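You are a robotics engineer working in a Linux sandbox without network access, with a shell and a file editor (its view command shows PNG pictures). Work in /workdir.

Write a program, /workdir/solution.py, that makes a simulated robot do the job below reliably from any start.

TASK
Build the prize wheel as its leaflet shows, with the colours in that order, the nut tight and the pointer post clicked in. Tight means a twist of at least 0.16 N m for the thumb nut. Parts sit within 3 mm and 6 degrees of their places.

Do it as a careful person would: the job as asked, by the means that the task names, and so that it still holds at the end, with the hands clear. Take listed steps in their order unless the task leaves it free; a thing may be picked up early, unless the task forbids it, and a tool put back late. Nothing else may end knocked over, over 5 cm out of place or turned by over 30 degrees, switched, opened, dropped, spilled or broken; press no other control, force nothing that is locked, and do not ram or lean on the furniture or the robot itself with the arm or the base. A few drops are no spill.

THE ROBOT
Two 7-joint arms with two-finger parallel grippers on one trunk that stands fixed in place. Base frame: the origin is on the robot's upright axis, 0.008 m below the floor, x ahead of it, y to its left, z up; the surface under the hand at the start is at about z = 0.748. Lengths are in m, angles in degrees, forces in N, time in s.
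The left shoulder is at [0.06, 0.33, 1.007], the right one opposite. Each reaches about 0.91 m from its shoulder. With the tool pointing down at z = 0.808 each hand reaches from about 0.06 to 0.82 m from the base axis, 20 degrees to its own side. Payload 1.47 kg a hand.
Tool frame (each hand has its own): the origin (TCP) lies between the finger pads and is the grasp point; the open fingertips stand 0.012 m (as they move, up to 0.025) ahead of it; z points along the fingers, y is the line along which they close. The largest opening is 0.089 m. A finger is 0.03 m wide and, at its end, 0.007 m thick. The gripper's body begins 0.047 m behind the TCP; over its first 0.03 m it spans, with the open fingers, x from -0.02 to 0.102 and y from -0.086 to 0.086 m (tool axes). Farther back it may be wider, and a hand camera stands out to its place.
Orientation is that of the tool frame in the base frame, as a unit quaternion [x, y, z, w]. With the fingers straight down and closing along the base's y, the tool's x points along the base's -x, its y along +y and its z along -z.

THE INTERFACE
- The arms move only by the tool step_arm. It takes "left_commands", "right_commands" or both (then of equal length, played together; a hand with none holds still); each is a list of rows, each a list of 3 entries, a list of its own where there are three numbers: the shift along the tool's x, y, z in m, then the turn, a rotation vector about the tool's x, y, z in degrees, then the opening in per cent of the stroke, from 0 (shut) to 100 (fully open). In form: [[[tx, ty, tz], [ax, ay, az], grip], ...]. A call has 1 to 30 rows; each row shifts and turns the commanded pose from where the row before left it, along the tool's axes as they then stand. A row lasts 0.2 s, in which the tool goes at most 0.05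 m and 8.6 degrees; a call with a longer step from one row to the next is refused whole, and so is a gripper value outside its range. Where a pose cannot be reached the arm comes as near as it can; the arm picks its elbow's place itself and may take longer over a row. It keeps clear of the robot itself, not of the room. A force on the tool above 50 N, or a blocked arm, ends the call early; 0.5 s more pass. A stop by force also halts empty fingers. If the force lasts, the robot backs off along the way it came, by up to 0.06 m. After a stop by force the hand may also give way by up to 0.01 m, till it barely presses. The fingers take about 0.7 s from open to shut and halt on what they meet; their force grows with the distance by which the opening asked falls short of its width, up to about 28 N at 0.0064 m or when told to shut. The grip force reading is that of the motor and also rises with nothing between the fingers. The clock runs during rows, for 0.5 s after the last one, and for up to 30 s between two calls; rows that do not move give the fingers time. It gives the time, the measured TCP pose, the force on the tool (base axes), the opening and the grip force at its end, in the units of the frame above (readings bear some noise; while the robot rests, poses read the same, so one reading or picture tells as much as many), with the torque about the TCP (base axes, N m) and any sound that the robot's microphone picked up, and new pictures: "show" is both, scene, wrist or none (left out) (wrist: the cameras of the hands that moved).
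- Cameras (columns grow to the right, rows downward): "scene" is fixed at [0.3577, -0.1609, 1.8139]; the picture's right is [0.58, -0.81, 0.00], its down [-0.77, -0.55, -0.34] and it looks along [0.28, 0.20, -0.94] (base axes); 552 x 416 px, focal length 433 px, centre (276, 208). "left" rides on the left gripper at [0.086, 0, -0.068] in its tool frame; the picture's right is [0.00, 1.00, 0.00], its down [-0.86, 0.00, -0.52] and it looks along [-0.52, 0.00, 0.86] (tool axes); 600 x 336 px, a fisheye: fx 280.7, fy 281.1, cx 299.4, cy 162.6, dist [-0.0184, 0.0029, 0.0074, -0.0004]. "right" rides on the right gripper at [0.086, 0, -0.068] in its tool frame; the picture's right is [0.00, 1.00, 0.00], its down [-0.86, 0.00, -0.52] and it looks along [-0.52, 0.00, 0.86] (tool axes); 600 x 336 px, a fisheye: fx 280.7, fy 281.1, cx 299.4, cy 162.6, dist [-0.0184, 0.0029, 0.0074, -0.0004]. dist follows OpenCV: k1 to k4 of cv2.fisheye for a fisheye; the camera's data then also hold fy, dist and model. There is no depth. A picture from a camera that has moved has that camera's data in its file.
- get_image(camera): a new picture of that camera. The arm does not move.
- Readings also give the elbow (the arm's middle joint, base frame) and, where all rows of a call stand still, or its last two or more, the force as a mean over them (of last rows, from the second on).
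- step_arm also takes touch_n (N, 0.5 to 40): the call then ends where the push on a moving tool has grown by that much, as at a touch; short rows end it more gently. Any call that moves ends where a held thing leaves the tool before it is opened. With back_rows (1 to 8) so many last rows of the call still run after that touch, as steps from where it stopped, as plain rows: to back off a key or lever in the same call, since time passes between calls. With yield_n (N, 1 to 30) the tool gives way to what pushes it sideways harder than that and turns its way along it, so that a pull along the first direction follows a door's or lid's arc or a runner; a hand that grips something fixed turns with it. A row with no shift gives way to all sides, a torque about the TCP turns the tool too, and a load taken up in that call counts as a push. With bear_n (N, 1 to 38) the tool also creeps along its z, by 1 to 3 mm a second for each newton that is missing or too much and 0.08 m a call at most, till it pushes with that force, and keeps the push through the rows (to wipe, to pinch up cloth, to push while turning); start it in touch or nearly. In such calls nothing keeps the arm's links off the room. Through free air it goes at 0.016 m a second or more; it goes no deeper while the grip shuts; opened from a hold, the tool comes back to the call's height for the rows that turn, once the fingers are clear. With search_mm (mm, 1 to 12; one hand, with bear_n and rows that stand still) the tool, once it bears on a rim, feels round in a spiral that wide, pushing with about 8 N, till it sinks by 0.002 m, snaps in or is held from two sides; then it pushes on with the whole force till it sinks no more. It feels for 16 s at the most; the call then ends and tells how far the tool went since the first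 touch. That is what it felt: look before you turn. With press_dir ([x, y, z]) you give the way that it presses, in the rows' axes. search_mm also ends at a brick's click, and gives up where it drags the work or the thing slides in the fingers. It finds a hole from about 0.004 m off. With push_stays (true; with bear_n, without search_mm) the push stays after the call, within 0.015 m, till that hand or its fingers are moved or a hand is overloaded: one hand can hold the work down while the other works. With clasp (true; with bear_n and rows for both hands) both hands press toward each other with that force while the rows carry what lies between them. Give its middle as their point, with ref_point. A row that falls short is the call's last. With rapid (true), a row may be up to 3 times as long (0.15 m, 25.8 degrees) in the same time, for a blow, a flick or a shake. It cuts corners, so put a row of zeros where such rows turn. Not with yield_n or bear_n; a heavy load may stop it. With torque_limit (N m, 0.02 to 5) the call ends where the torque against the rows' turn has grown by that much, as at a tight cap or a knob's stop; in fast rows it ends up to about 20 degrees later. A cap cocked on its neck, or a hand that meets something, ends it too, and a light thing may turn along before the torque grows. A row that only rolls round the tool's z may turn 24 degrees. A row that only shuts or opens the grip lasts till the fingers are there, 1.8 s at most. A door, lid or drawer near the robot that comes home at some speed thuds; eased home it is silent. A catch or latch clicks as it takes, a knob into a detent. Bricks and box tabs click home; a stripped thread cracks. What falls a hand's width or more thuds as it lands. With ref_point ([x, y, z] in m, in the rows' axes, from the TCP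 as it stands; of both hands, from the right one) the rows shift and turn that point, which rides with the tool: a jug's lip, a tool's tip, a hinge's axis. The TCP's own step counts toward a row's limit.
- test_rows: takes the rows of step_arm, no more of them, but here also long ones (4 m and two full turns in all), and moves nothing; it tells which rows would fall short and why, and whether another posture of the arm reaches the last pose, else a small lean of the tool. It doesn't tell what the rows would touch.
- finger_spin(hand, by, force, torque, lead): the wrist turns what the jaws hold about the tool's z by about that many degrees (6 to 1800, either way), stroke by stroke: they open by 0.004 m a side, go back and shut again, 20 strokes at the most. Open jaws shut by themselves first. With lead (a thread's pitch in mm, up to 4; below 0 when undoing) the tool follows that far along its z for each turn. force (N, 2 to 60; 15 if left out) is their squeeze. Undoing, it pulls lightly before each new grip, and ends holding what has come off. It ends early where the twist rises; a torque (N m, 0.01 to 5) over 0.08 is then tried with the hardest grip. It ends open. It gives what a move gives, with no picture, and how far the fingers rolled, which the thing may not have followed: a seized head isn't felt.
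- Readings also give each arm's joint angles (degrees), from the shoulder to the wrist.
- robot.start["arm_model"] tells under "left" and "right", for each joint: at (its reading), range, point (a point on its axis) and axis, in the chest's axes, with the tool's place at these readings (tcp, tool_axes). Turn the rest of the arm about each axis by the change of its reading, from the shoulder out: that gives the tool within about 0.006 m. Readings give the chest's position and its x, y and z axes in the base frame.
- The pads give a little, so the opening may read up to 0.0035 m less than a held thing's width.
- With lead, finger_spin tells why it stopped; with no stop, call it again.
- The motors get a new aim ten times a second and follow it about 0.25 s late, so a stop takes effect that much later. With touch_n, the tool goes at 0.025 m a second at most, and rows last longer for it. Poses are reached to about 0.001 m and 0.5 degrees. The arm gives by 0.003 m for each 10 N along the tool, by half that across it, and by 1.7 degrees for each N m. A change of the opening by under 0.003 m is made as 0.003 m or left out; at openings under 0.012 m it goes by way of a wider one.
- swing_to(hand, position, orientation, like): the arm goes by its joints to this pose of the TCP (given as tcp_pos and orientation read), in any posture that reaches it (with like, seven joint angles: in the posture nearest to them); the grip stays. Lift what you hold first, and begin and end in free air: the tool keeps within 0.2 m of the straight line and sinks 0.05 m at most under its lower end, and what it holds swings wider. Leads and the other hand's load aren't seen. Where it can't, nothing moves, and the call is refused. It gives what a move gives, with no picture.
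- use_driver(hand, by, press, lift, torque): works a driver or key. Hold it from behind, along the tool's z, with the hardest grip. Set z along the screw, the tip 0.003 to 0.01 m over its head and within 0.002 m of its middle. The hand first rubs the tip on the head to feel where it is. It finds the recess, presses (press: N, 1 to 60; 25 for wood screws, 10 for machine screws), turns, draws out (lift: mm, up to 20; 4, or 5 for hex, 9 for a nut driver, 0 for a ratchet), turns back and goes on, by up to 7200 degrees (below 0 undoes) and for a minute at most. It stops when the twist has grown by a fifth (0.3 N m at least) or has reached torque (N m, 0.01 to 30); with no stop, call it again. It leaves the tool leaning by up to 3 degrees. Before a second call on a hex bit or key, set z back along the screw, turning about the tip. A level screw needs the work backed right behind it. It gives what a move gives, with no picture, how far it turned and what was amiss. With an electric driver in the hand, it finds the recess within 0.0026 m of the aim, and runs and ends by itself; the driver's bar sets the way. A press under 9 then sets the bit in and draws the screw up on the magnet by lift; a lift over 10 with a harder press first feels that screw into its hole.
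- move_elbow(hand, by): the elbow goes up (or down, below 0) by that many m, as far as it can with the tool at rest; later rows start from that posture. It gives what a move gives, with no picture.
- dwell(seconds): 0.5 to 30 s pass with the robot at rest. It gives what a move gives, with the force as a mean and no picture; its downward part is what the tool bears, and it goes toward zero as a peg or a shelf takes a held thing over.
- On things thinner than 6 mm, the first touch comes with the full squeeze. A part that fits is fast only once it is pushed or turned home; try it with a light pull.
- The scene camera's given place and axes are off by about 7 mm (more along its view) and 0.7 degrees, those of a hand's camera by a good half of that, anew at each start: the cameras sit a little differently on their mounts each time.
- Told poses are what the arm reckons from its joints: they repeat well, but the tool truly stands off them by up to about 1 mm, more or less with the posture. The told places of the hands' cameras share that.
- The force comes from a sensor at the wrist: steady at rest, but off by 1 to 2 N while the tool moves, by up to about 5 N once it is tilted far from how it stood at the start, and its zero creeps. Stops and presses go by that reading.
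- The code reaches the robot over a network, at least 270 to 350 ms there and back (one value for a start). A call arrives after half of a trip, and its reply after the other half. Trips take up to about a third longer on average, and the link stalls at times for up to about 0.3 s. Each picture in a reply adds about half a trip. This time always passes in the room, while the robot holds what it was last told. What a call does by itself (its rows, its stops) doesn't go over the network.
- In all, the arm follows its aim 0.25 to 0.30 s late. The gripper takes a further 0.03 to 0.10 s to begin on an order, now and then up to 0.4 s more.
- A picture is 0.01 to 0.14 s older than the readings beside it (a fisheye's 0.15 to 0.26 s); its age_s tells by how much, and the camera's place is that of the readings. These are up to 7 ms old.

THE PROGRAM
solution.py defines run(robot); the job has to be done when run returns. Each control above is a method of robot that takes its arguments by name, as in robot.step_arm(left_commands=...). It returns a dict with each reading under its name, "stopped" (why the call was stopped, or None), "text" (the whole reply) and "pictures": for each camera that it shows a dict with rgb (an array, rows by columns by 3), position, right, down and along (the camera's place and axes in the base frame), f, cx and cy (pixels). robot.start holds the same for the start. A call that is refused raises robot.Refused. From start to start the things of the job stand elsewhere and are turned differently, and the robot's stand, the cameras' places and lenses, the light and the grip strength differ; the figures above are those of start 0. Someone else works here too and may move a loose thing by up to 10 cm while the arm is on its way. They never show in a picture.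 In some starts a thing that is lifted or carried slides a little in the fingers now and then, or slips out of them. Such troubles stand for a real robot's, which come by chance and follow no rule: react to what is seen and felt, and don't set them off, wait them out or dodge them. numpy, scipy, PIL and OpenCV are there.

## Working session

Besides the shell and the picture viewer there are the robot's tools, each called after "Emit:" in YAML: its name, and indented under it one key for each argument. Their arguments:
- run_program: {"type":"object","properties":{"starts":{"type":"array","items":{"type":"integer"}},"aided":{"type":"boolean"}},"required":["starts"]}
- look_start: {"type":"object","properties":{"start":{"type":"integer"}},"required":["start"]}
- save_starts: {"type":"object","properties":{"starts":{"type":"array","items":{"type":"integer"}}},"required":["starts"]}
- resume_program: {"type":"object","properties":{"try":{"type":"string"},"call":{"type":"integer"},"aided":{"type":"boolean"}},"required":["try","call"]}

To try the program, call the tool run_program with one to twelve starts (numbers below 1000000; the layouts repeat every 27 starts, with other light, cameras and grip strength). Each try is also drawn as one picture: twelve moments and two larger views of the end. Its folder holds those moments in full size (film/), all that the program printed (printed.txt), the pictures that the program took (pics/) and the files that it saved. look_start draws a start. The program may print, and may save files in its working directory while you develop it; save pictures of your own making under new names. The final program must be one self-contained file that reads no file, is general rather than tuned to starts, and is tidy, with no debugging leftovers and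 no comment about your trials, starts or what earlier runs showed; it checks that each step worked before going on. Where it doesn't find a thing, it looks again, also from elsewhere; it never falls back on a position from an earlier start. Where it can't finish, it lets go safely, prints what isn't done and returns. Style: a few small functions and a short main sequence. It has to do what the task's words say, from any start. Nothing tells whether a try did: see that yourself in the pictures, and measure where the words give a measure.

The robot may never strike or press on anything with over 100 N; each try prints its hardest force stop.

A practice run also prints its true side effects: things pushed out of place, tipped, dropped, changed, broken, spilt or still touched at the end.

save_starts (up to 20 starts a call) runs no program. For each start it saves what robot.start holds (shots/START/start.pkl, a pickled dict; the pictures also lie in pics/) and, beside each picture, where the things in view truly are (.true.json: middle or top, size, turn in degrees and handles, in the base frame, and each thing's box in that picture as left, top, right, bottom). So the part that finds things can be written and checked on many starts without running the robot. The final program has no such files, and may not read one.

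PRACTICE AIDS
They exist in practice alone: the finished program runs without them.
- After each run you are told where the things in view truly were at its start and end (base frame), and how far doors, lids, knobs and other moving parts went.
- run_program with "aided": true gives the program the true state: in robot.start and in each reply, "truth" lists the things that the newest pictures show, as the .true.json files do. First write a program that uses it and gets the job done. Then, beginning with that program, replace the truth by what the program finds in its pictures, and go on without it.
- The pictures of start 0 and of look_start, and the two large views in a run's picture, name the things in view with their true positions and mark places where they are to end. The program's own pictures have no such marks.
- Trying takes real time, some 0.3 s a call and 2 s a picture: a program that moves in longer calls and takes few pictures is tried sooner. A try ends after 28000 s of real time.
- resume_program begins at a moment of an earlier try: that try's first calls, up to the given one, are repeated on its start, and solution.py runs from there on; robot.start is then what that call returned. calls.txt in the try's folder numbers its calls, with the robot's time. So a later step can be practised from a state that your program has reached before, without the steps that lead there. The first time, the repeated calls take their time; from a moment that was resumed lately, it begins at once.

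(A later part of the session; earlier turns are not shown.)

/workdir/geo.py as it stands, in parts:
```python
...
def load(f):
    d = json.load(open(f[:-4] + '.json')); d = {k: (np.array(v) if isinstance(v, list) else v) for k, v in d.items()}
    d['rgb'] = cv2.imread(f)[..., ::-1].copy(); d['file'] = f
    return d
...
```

```bash
cd /workdir && ls && cat lib0.py && cat solution.py | tail -80
```

```text
G.pkl
crop.py
fit2.py
fitgeo.py
geo.py
last.sh
lib0.py
mont.py
pics
runs
shots
solution.py
src
start0
stats.py
t.py
v
import numpy as np, cv2, pickle
from scipy.spatial.transform import Rotation as Rot
np.set_printoptions(suppress=True, precision=4, linewidth=200)
SH = {'left': np.array([0.06, 0.33, 1.007]), 'right': np.array([0.06, -0.33, 1.007])}
def wrap(a): return (a + 180) % 360 - 180
def down(yaw=0.0, tilt=0.0):
    return Rot.from_euler('ZXY', [yaw, 180, tilt], degrees=True)
def split(R):
    z = R.apply([0, 0, 1.]); ax = np.cross([0, 0, -1.], z); n = np.linalg.norm(ax)
    lean = ax / max(n, 1e-9) * np.arctan2(n, -z[2])
    x = (Rot.from_rotvec(-lean) * R).apply([1., 0, 0])
    return np.degrees(np.arctan2(x[1], x[0])), lean
def tip(w): return np.sqrt(0.055**2 - (w / 2 - 0.009)**2) - 0.030

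class Arm:
    def __init__(s, robot, hand):
        s.robot, s.hand = robot, hand
        s.read(robot.start); s.grip = min(100,s.width/0.0888*100) if s.r[hand+'_grasp_force']<5 else 0
    def az(s, p): return np.degrees(np.arctan2(p[1] - SH[s.hand][1], p[0] - SH[s.hand][0]))
    def read(s, r):
        s.r = r
        s.p = np.array(r[s.hand + '_tcp_pos']); s.R = Rot.from_quat(r[s.hand + '_orientation'])
        s.width = r[s.hand + '_grip_width']; s.force = np.array(r[s.hand + '_ft_force'])
        s.joints = r[s.hand + '_joint angles']
    def rows(s, p, R, grip, step=0.045, turn=7.5):
        p = np.array(p); y0, l0 = split(s.R); y1, l1 = split(R)
        j7 = s.joints[6] * (1 if s.hand == 'left' else -1)
        y0 = s.az(s.p) + j7 + wrap(y0 - s.az(s.p) - j7); y1 = s.az(p) + wrap(y1 - s.az(p))
        n = int(max(1, np.ceil(np.linalg.norm(p - s.p) / step), np.ceil(np.hypot(y1 - y0, np.degrees(np.linalg.norm(l1 - l0))) / turn)))
        Rs = [Rot.from_rotvec(l0 + (l1 - l0) * i / n) * down(y0 + (y1 - y0) * i / n) for i in range(n + 1)]
        return [[a.inv().apply((p - s.p) / n).tolist(), (a.inv() * b).as_rotvec(degrees=True).tolist(), grip] for a, b in zip(Rs, Rs[1:])]
    def step(s, rows, **kw):
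        for i in range(0, len(rows), 30):
            r = s.robot.step_arm(**{s.hand + '_commands': rows[i:i+30]}, **kw); s.read(r)
        return r
    def go(s, p, R=None, grip=None, step=0.045, say=True, **kw):
        R = s.R if R is None else R
        if grip is not None: s.grip = grip
        r = s.step(s.rows(p, R, s.grip, step), **kw)
        if say: print(s.hand[0], 't', r['time_s'], 'to', np.round(p, 4), 'err', np.round((s.p - p) * 1000, 1), np.round((R.inv() * s.R).as_rotvec(degrees=True), 1), 'F', s.force, 'w', s.width, r['stopped'], np.round(s.joints).astype(int))
        return r
    def still(s, n=2, **kw):
        return s.step([[[0, 0, 0], [0, 0, 0], s.grip]] * n, **kw)
    def look(s):
        return s.robot.get_image(camera=s.hand)
def extra(r):
    return [l for l in r['text'].split('\n') if not l.startswith(('left_', 'right_', 'chest', 'time_s'))]
ZT = 0.748
def pct(w): return min(100, w / 0.0888 * 100)
def say(A, tag, r):
    print('  ', tag, r['time_s'], A.p, 'F', A.force, 'T', r[A.hand + '_wrist_torque'], 'w', A.width, r[A.hand + '_grasp_force'], [e[:230] for e in extra(r) if 'joints allow' not in e])
def fine(A, p, R):
    p = np.array(p)
    A.go(p + [0, 0, .003], R, say=False); A.still(1); A.go(p, R)
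def pick(A, c, ztip, w, R, gap=0.016):
    x, z = R.apply([1, 0, 0]), R.apply([0, 0, 1])
    pad = np.array([*c, ztip + 0.013 * abs(x[2]) + 0.008 * abs(z[2])]); p = pad - z * (tip(w) - 0.008)
    A.go([*A.p[:2], max(A.p[2], 0.88)], say=False)
    swing(A, [*p[:2], 0.88], R); A.grip = pct(w + gap); fine(A, p, R)
    A.grip = 0; say(A, 'shut', A.still(1))
    off = A.R.inv().apply(np.array([*c, ZT]) - A.p); off[1] = 0
    A.go([*p[:2], 0.89], R, step=0.02)
    A.still(1); A.look()
    return off
def release(A, w):
    A.grip = pct(w + 0.012); say(A, 'open', A.still(1)); A.go(A.p + [0, 0, 0.07], step=0.02, say=False); A.still(1); r = A.look()
    print([(t['name'], t['centre'], t['yaw'], t['tilt'], t['foot_top_z']) for t in r['truth'] if np.hypot(t['centre'][0] - .64, t['centre'][1] + .066) < .11])
def insert(A, c, zbot, off, R, depth, bear=8):
    p = np.array([*c, zbot]) - R.apply(off)
    swing(A, [*p[:2], A.p[2]], R); fine(A, p + [0, 0, .003], R); A.look()
    r = A.step([[R.inv().apply([0, 0, -(depth + .005) / 25]).tolist(), [0, 0, 0], 0]] * 25, touch_n=3); say(A, 'touch', r)
    print('   sunk', round((p[2] - A.p[2]) * 1000, 1), 'of', depth * 1000)
    if bear:
        r = A.still(3, bear_n=bear, search_mm=3, press_dir=R.inv().apply([0, 0, -1]).tolist()); say(A, 'search', r)
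        print('   sunk', round((p[2] - A.p[2]) * 1000, 1), 'of', depth * 1000, (A.p - p)[:2] * 1000)
def posture(hand, p, R):
    z = R.apply([0, 0, 1]); f = np.array(p) - 0.247 * z - SH[hand]
    az = np.arctan2(f[1], f[0]); out = np.array([np.cos(az), np.sin(az), 0])
    u = out - z * (out @ z); u /= np.linalg.norm(u); w = f - 0.076 * u
    d = min(np.linalg.norm(w), 0.648)
    bend = np.degrees(np.arccos((d * d - .2977**2 - .3512**2) / (2 * .2977 * .3512)))
    j2 = np.degrees(np.arctan2(w @ out, w[2]) - np.arccos((d * d + .2977**2 - .3512**2) / (2 * d * .2977))) - 10.16
    x = R.apply([1, 0, 0]); rel = np.degrees(np.arctan2(np.cross(u, x) @ -z, u @ x))
    s = 1 if hand == 'left' else -1
    return [float(v) for v in (-s * np.degrees(az), j2, 0, bend + 22.9, 0, 180 - np.degrees(np.arctan2(z @ out, -z[2])) - j2 - bend - 22.9, s * rel)]
def swing(A, p, R):
    like = posture(A.hand, p, R); t = A.r['time_s']
    r = A.robot.swing_to(hand=A.hand, position=[float(v) for v in p], orientation=R.as_quat().tolist(), like=like); A.read(r)
    print('swing', round(r['time_s'] - t, 1), np.round((A.p - p) * 1000, 1), np.round((R.inv() * A.R).as_rotvec(degrees=True), 1), np.round(like), np.round(A.joints), extra(r)[1:])
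        return s.robot.get_image(camera=s.hand)
def extra(r):
    return [l for l in r['text'].split('\n') if not l.startswith(('left_', 'right_', 'chest', 'time_s'))]
ZT = 0.748
def pct(w): return min(100, w / 0.0888 * 100)
def say(A, tag, r):
    print('  ', tag, r['time_s'], A.p, 'F', A.force, 'T', r[A.hand + '_wrist_torque'], 'w', A.width, r[A.hand + '_grasp_force'], [e[:230] for e in extra(r) if 'joints allow' not in e])
def fine(A, p, R):
    p = np.array(p)
    A.go(p + [0, 0, .003], R, say=False); A.still(1); A.go(p, R)
def pick(A, c, ztip, w, R, gap=0.016):
    x, z = R.apply([1, 0, 0]), R.apply([0, 0, 1])
    pad = np.array([*c, ztip + 0.013 * abs(x[2]) + 0.008 * abs(z[2])]); p = pad - z * (tip(w) - 0.008)
    A.go([*A.p[:2], max(A.p[2], 0.88)], say=False)
    swing(A, [*p[:2], 0.88], R); A.grip = pct(w + gap); fine(A, p, R)
    A.grip = 0; say(A, 'shut', A.still(1))
    off = A.R.inv().apply(np.array([*c, ZT]) - A.p); off[1] = 0
    A.go([*p[:2], 0.89], R, step=0.02)
    A.still(1); A.look()
    return off
def release(A, w):
    A.grip = pct(w + 0.012); say(A, 'open', A.still(1)); A.go(A.p + [0, 0, 0.07], step=0.02, say=False); A.still(1); r = A.look()
    print([(t['name'], t['centre'], t['yaw'], t['tilt'], t['foot_top_z']) for t in r['truth'] if np.hypot(t['centre'][0] - .64, t['centre'][1] + .066) < .11])
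def insert(A, c, zbot, off, R, depth, bear=8):
    p = np.array([*c, zbot]) - R.apply(off)
    swing(A, [*p[:2], A.p[2]], R); fine(A, p + [0, 0, .003], R); A.look()
    r = A.step([[R.inv().apply([0, 0, -(depth + .005) / 25]).tolist(), [0, 0, 0], 0]] * 25, touch_n=3); say(A, 'touch', r)
    print('   sunk', round((p[2] - A.p[2]) * 1000, 1), 'of', depth * 1000)
    if bear:
        r = A.still(3, bear_n=bear, search_mm=3, press_dir=R.inv().apply([0, 0, -1]).tolist()); say(A, 'search', r)
        print('   sunk', round((p[2] - A.p[2]) * 1000, 1), 'of', depth * 1000, (A.p - p)[:2] * 1000)
def posture(hand, p, R):
    z = R.apply([0, 0, 1]); f = np.array(p) - 0.247 * z - SH[hand]
    az = np.arctan2(f[1], f[0]); out = np.array([np.cos(az), np.sin(az), 0])
    u = out - z * (out @ z); u /= np.linalg.norm(u); w = f - 0.076 * u
    d = min(np.linalg.norm(w), 0.648)
    bend = np.degrees(np.arccos((d * d - .2977**2 - .3512**2) / (2 * .2977 * .3512)))
    j2 = np.degrees(np.arctan2(w @ out, w[2]) - np.arccos((d * d + .2977**2 - .3512**2) / (2 * d * .2977))) - 10.16
    x = R.apply([1, 0, 0]); rel = np.degrees(np.arctan2(np.cross(u, x) @ -z, u @ x))
    s = 1 if hand == 'left' else -1
    return [float(v) for v in (-s * np.degrees(az), j2, 0, bend + 22.9, 0, 180 - np.degrees(np.arctan2(z @ out, -z[2])) - j2 - bend - 22.9, s * rel)]
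def swing(A, p, R):
    like = posture(A.hand, p, R); t = A.r['time_s']
    r = A.robot.swing_to(hand=A.hand, position=[float(v) for v in p], orientation=R.as_quat().tolist(), like=like); A.read(r)
    print('swing', round(r['time_s'] - t, 1), np.round((A.p - p) * 1000, 1), np.round((R.inv() * A.R).as_rotvec(degrees=True), 1), np.round(like), np.round(A.joints), extra(r)[1:])

def leaned(A, p, roll, extra_tilt=0):
    for t in range(0, 50, 5):
        R = down(A.az(p), t) * Rot.from_euler('z', -roll, degrees=True)
        if posture(A.hand, p, R)[3] > 45: break
    return down(A.az(p), min(t + extra_tilt, 45)) * Rot.from_euler('z', -roll, degrees=True)
def run(robot):
    L, R = Arm(robot, 'left'), Arm(robot, 'right')
    log = []; truth = {}; out = []
    def sw(A, p, Rt):
        t = max(L.r['time_s'], R.r['time_s'])
        A.read(robot.swing_to(hand=A.hand, position=[float(v) for v in p], orientation=Rt.as_quat().tolist(), like=posture(A.hand, p, Rt)))
        return round(A.r['time_s'] - t, 1)
    def shot(A, tag, p, Rt):
        dt = sw(A, p, Rt); e0 = (A.p - p) * 1000
        r = A.still(2, show='wrist'); out.append((tag, dt, e0.round(1), ((A.p - p) * 1000).round(1)))
        for t in r['truth']: truth[t['name']] = t
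        log.append(dict(tag=tag, hand=A.hand, p=A.p, q=A.R.as_quat(), width=A.width, pic=r['pictures'][A.hand], truth=r['truth']))
    for A, y in ((R, -1), (L, 1)):
        out.append(('first', sw(A, [0.48, y * 0.4, 1.08], down(A.az([0.48, y * .4]) + 90 * y * np.sign(A.joints[6]))), sw(A, [0.42, y * 0.45, 1.05], down(y * 18))))
    for A, y in ((R, -1), (L, 1)):
        for x, t in ((0.46, 10), (0.58, 22), (0.68, 35)):
            shot(A, 'survey', [x, y * 0.24, 1.08], down(0, t))
        f = truth['spindle foot']; a = np.radians(f['yaw'] + 90); zt = f['foot_top_z'][0]
        c = np.array([f['centre'][0] - .0305 * np.cos(a), f['centre'][1] - .0305 * np.sin(a), zt + .13])
        p = c - [0.03, 0, 0]
        shot(A, 'cal', p + [0, 0, .1], leaned(A, p + [0, 0, .1], 0, 15))
        for roll, et in ((-130, 0), (-65, 0), (0, 0), (0, 25), (65, 0), (130, 0)):
            shot(A, 'cal', p, leaned(A, p, roll, et))
        if A is R:
            q = np.array(truth['pointer post']['centre'])
            p = [q[0] - 0.03, q[1] + .02, zt + .17]; shot(A, 'leaflet', p, down(A.az(p), 20) * Rot.from_euler('z', -150, degrees=True))
            p = [q[0] - 0.02, q[1], zt + .13]; shot(A, 'post', p, leaned(A, p, 0, 5))
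        sw(A, [0.42, y * 0.45, 1.05], down(y * 18))
    pickle.dump(log, open('log.pkl', 'wb')); open('out.txt', 'w').write('\n'.join(map(str, out)))
```

```bash
cd /workdir && cat geo.py && cat mont.py crop.py && ls runs runs/011_start2 runs/011_start2/pics && cat runs/011_start2/out.txt
```

```text
import numpy as np, cv2, json, pickle, glob
from scipy.spatial.transform import Rotation as Rot
from scipy.optimize import least_squares
np.set_printoptions(suppress=True, precision=4, linewidth=200)
def load(f):
    d = json.load(open(f[:-4] + '.json')); d = {k: (np.array(v) if isinstance(v, list) else v) for k, v in d.items()}
    d['rgb'] = cv2.imread(f)[..., ::-1].copy(); d['file'] = f
    return d
def campose(v, m):
    A = np.stack([v['right'], v['down'], v['along']], 1)
    return v['position'] + A @ m[:3] / 1000, A @ Rot.from_rotvec(m[3:6], degrees=True).as_matrix()
def project(v, m, P):
    c, A = campose(v, m); q = (P - c) @ A
    r = np.hypot(q[:, 0], q[:, 1]) + 1e-12; t = np.arctan2(r, q[:, 2]); k = v['dist']
    td = t * (1 + k[0] * t**2 + k[1] * t**4 + k[2] * t**6 + k[3] * t**8) * (1 + (m[6] / 100 if len(m) > 6 else 0))
    return np.stack([v['cx'] + v['f'] * td * q[:, 0] / r, v['cy'] + v['fy'] * td * q[:, 1] / r], 1)
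def ray(v, m, uv):
    c, A = campose(v, m)
    K = np.array([[v['f'], 0, v['cx']], [0, v['fy'], v['cy']], [0, 0, 1]])
    q = cv2.fisheye.undistortPoints(np.array(uv, float).reshape(-1, 1, 2), K, v['dist'])[:, 0]
    d = np.c_[q, np.ones(len(q))] @ A.T
    return c, d / np.linalg.norm(d, axis=1, keepdims=True)
# rows: x y z tx ty tz kind (1 front only, -1 back only, 0 always); mm
def seg(a, b, z, kind, n=10):
    a, b = np.array(a, float), np.array(b, float); s = np.linspace(.12, .88, n)[:, None]; t = (b - a) / np.linalg.norm(b - a)
    return np.c_[a + s * (b - a), np.full(n, z), np.tile([*t, 0, kind], (n, 1))]
def arc(r, z, kind, a0=0, a1=360, n=48, c=(0, 0)):
    a = np.radians(a0 + (a1 - a0) * (np.arange(n) + .5) / n)
    return np.c_[c[0] + r * np.cos(a), c[1] + r * np.sin(a), np.full(n, z), -np.sin(a), np.cos(a), np.zeros(n), np.full(n, kind)]
def poly(p, z, kind, n=10, closed=True):
    p = list(p); return np.vstack([seg(a, b, z, kind, n) for a, b in zip(p, p[1:] + (p[:1] if closed else []))])
def rect(x0, x1, w): return [(x0, -w / 2), (x1, -w / 2), (x1, w / 2), (x0, w / 2)]
def place(E, pose, z):
    R = Rot.from_euler('z', pose[2], degrees=True)
    return (R.apply(E[:, :3]) + [pose[0], pose[1], z]) / 1000, R.apply(E[:, 3:6])
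def feat(v):
    if 'lab' not in v:
        v['lab'] = cv2.GaussianBlur(cv2.cvtColor(v['rgb'].astype(np.float32) / 255, cv2.COLOR_RGB2Lab), (0, 0), 0.7)
    return v['lab']
def measure(v, m, P, T, kind, reach):
    c, A = campose(v, m); N = np.cross(T, [0, 0, 1]); d = c - P; d /= np.linalg.norm(d, axis=1, keepdims=True)
    face = (d * N).sum(1)
    u = project(v, m, P); t = project(v, m, P + T * 1e-4) - u; t /= np.linalg.norm(t, axis=1, keepdims=True); n = t[:, ::-1] * [1, -1]
    s = np.arange(-reach - 1, reach + 1.01, .5)
    g = (u[:, None] + s[None, :, None] * n[:, None]).astype(np.float32)
    pr = sum(cv2.remap(feat(v), g[..., 0] + np.float32(k * t[:, :1]), g[..., 1] + np.float32(k * t[:, 1:]), cv2.INTER_CUBIC) for k in (-1, 0, 1)) / 3
    e = np.linalg.norm(pr[:, 2:] - pr[:, :-2], axis=2); s = s[1:-1]
    pk = (e[:, 1:-1] >= e[:, 2:]) & (e[:, 1:-1] >= e[:, :-2])
    i = np.argmax(e[:, 1:-1] * pk * np.exp(-.5 * (s[1:-1] / reach)**2), 1) + 1; k = np.arange(len(u))
    a, b, cc = e[k, i - 1], e[k, i], e[k, i + 1]
    off = s[i] + .25 * (a - cc) / np.minimum(a - 2 * b + cc, -1e-6)
    ok = (face * kind >= 0) & pk.any(1) & (b > 1.0) & (u[:, 1] > 4) & (u[:, 1] < 320) & (abs(u[:, 0] - 300) < 230) & ((u[:, 1] < 195) | (abs(u[:, 0] - 300) < 80))
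    ok &= (abs(kind) < 2) | (abs(face) > .25)
    return ok, u + off[:, None] * n, n
def draw(v, m, P, ok=None, sc=3, img=None, col=(255, 0, 255)):
    if img is None:
        img = cv2.resize(v['rgb'][..., ::-1], None, fx=sc, fy=sc, interpolation=cv2.INTER_CUBIC); img = ((img / 255.)**.75 * 255).astype(np.uint8)
    u = (project(v, m, P) + .5) * sc - .5
    for q in (u if ok is None else u[ok]): cv2.circle(img, (int(round(q[0])), int(round(q[1]))), 1, col, -1)
    return img
def ortho(v, m, c, half, z, res, yaw=0):
    a = np.arange(-half, half, res) + res / 2; X, Y = np.meshgrid(a, -a)
    P = Rot.from_euler('z', yaw, degrees=True).apply(np.c_[X.ravel(), Y.ravel(), 0 * X.ravel()]) + [c[0], c[1], z]
    u = project(v, m, P / 1000).astype(np.float32).reshape(*X.shape, 2)
    return cv2.remap(v['rgb'][..., ::-1].copy(), u[..., 0], u[..., 1], cv2.INTER_CUBIC)
import sys,cv2,numpy as np,glob
# mont.py out cols scale files...
out,cols,sc=sys.argv[1],int(sys.argv[2]),float(sys.argv[3])
ims=[]
for f in sys.argv[4:]:
    im=cv2.imread(f)
    if im.shape[:2]==(336,600): im=im[::-1,::-1].copy()
    im=cv2.resize(im,None,fx=sc,fy=sc,interpolation=cv2.INTER_CUBIC if sc>1 else cv2.INTER_AREA)
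    cv2.putText(im,f.split('/')[-1][:-4],(3,12),0,0.4,(255,0,255),1)
    ims.append(im)
h=max(i.shape[0] for i in ims);w=max(i.shape[1] for i in ims)
ims=[cv2.copyMakeBorder(i,0,h-i.shape[0],0,w-i.shape[1],0) for i in ims]
while len(ims)%cols: ims.append(ims[0]*0)
cv2.imwrite(out,np.vstack([np.hstack(ims[i:i+cols]) for i in range(0,len(ims),cols)]))
import sys,cv2,numpy as np
# crop.py out cols scale x0 y0 x1 y1 files...
out,cols,sc=sys.argv[1],int(sys.argv[2]),float(sys.argv[3]); x0,y0,x1,y1=map(int,sys.argv[4:8])
ims=[]
for f in sys.argv[8:]:
    im=cv2.imread(f)[y0:y1,x0:x1][::-1,::-1]
    im=cv2.resize(im,None,fx=sc,fy=sc,interpolation=cv2.INTER_CUBIC)
    im=((im/255.)**0.75*255).astype(np.uint8)
    cv2.putText(im,f.split('/')[-1][:-4],(3,12),0,0.4,(255,0,255),1)
    ims.append(im)
while len(ims)%cols: ims.append(ims[0]*0)
cv2.imwrite(out,np.vstack([np.hstack(ims[i:i+cols]) for i in range(0,len(ims),cols)]))
runs:
003_start0
004_start0
005_start0
006_start0
007_start0
008_start0
009_start0
010_start0
011_start10
011_start12
011_start14
011_start15
011_start18
011_start2
011_start22
011_start25
011_start4
011_start7

runs/011_start2:
calls.txt
film
film.png
log.pkl
out.txt
pics
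printed.txt
solution.py

runs/011_start2/pics:
000_left.json
000_left.png
000_right.json
000_right.png
000_scene.json
000_scene.png
008_right.json
008_right.png
010_right.json
010_right.png
013_right.json
013_right.png
015_right.json
015_right.png
018_right.json
018_right.png
020_right.json
020_right.png
023_right.json
023_right.png
025_right.json
025_right.png
028_right.json
028_right.png
030_right.json
030_right.png
033_right.json
033_right.png
036_right.json
036_right.png
040_left.json
040_left.png
042_left.json
042_left.png
045_left.json
045_left.png
047_left.json
047_left.png
050_left.json
050_left.png
052_left.json
052_left.png
055_left.json
055_left.png
057_left.json
057_left.png
060_left.json
060_left.png
062_left.json
062_left.png
('first', 2.4, 2.8)
('first', 1.9, 3.0)
('survey', 1.8, array([-0.5,  0.2,  0.1]), array([ 0.1, -0.1,  0.2]))
('survey', 1.7, array([ 0.4, -0.5,  0.1]), array([ 0.6, -0.3, -0.1]))
('survey', 1.6, array([ 0.1,  0. , -0.3]), array([ 0.2,  0. , -0.2]))
('cal', 1.6, array([-0.6,  0.8, -0.5]), array([-0. ,  0. ,  0.1]))
('cal', 3.7, array([-0.1, -0.1, -0.3]), array([-0.1, -0.2,  0. ]))
('cal', 2.5, array([-0.5, -0.1, -0.4]), array([-0.1,  0.1, -0.2]))
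('cal', 2.4, array([ 0.1, -0.2, -0.1]), array([-0. ,  0.3,  0. ]))
('cal', 2.1, array([-0.6,  0. ,  0. ]), array([-0.4,  0. , -0.2]))
('cal', 2.5, array([-0.1,  0.4, -0.1]), array([-0. ,  0.4, -0.1]))
('cal', 2.5, array([-0.2,  0. , -0.1]), array([-0.2,  0.3,  0. ]))
('leaflet', 1.6, array([-0.2,  0.5, -0.4]), array([ 0.2, -0.2, -0.2]))
('post', 4.2, array([0.4, 0.3, 0.1]), array([0.4, 0.2, 0.3]))
('survey', 2.4, array([0.5, 1.3, 0.4]), array([-0.5,  0.4,  0.3]))
('survey', 1.6, array([ 0. , -0.3, -0.2]), array([-0.2, -0.3,  0.2]))
('survey', 1.6, array([ 0.1, -0.3, -0.3]), array([-0.1, -0.3,  0.2]))
('cal', 1.8, array([-0.6, -1.4, -0.4]), array([-0.1, -0.3, -0.2]))
('cal', 3.8, array([-0.1,  0.3, -0.5]), array([-0.1,  0.2, -0.5]))
('cal', 2.5, array([0.2, 0. , 0. ]), array([ 0.2,  0. , -0.2]))
('cal', 2.5, array([ 0.4, -0.1,  0.3]), array([ 0.4,  0. , -0.1]))
('cal', 2.1, array([0.2, 0.8, 0. ]), array([-0. ,  0.1, -0.1]))
('cal', 2.4, array([ 0.1,  0. , -0.4]), array([-0.1, -0.3, -0.4]))
('cal', 2.6, array([-0. ,  0.1, -0.1]), array([-0.1,  0. , -0.2]))
```

```bash
cd /workdir && P=runs/011_start2/pics; python mont.py v/a.png 3 0.9 $P/008_right.png $P/010_right.png $P/013_right.png $P/040_left.png $P/042_left.png $P/045_left.png $P/015_right.png $P/018_right.png $P/023_right.png $P/025_right.png $P/033_right.png $P/036_right.png
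```

```text
(no output)
```

View /workdir/v/a.png

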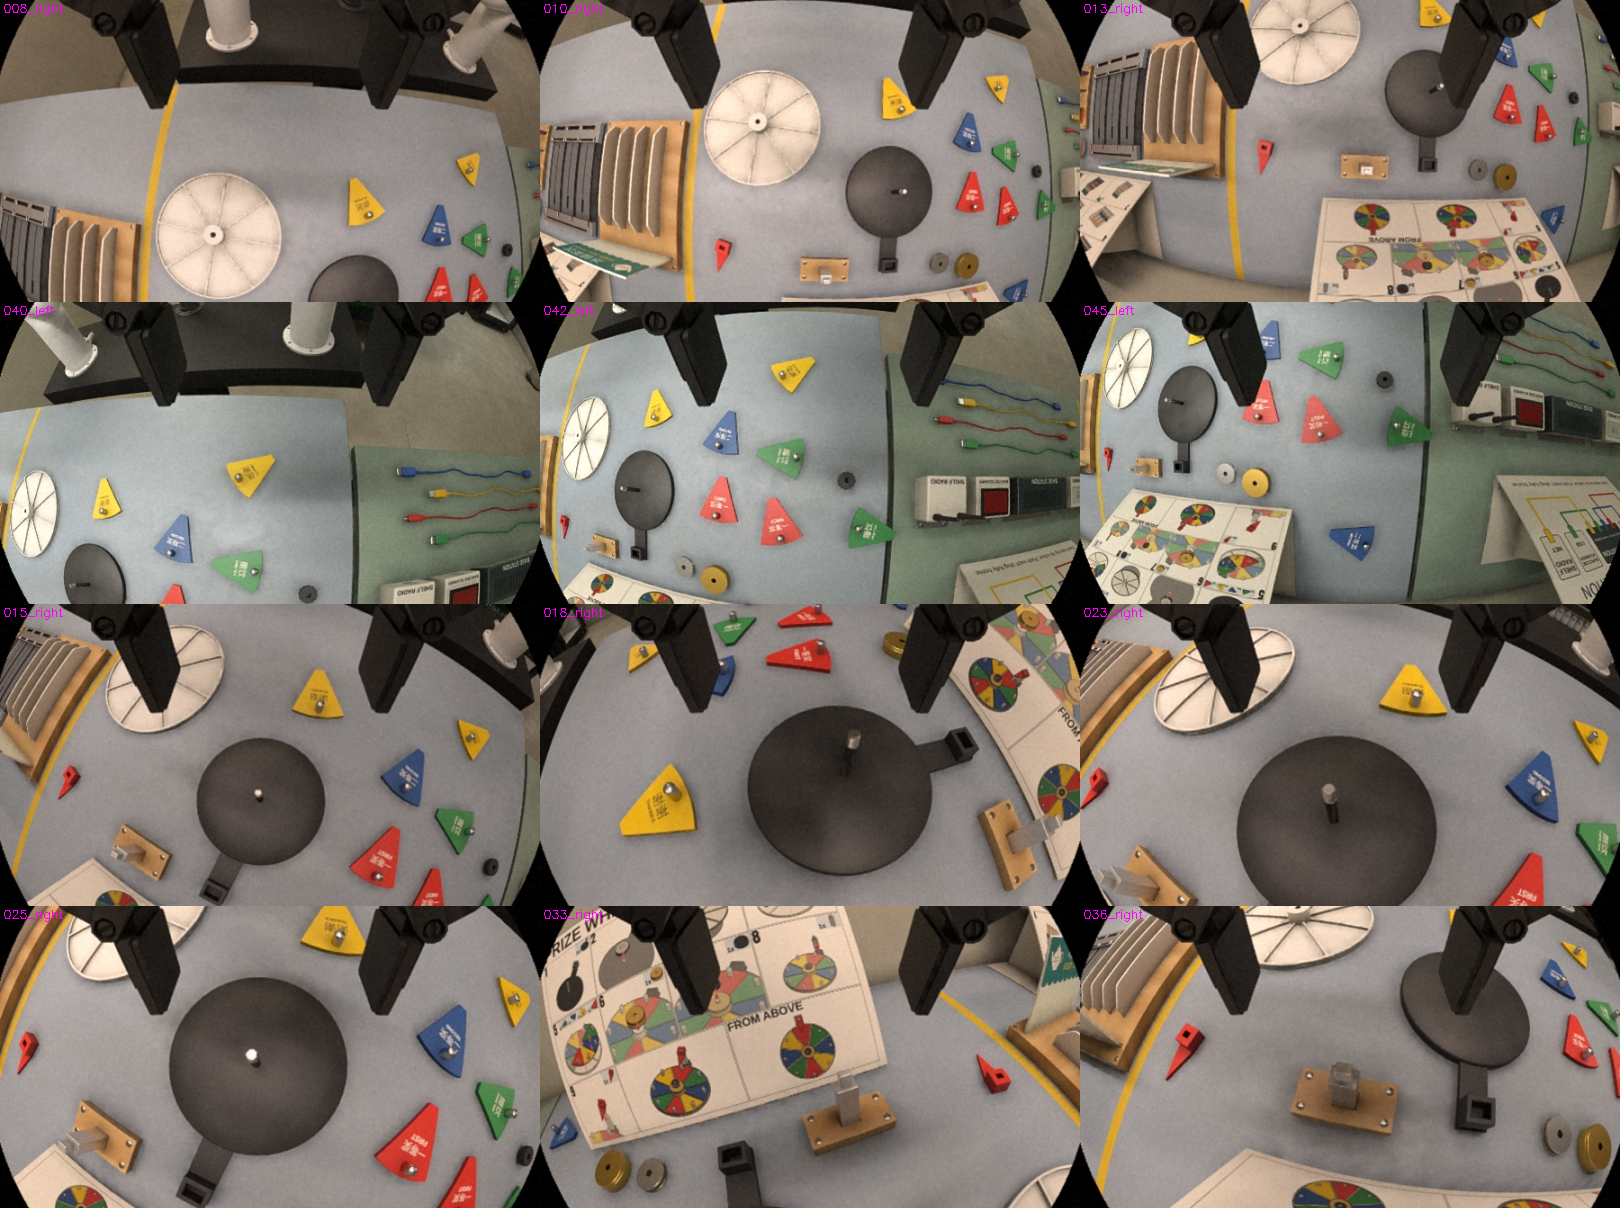

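```bash
cd /workdir && cat > t.py <<'E'
import pickle,cv2,numpy as np
ims=[]
for s in (2,4,7,10,12,14,15,18,22,25):
    log=pickle.load(open(f'runs/011_start{s}/log.pkl','rb'))
    e=[l for l in log if l['tag']=='leaflet'][0]
    im=e['pic']['rgb'][::-1,::-1,::-1][0:290,30:430].copy()
    cv2.putText(im,str(s),(3,22),0,0.7,(255,0,255),2)
    ims.append(im)
ims+=[ims[0]*0]*2
cv2.imwrite('v/a.png',np.vstack([np.hstack(ims[i:i+4]) for i in range(0,12,4)]))
print({k:(v if k!='rgb' else v.shape) for k,v in e['pic'].items()})
print(e['truth'][:3])
E
python t.py
```

```text
{'position': array([ 0.6038, -0.2234,  0.9476]), 'right': array([0.3643, 0.9151, 0.173 ]), 'down': array([ 0.5649, -0.3648,  0.7402]), 'along': array([ 0.7405, -0.1719, -0.6497]), 'f': 280.7, 'cx': 299.4, 'cy': 162.6, 'fy': 281.1, 'dist': array([-0.0184,  0.0029,  0.0074, -0.0004]), 'model': 'fisheye', 'age_s': 0.241, 'rgb': (336, 600, 3)}
[{'name': 'spindle foot', 'centre': [0.63, -0.162, 0.776], 'size': [0.16, 0.221, 0.07], 'yaw': -91.0, 'tilt': 0, 'foot_top_z': [0.741, 0.811]}, {'name': 'thrust bearing', 'centre': [0.749, 0.161, 0.746], 'size': [0.04, 0.04, 0.01], 'yaw': -10.0, 'tilt': 0, 'foot_top_z': [0.741, 0.751]}, {'name': 'ribbed disc', 'centre': [0.488, -0.377, 0.754], 'size': [0.21, 0.21, 0.027], 'yaw': -12.0, 'tilt': 0, 'foot_top_z': [0.741, 0.768]}]
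```

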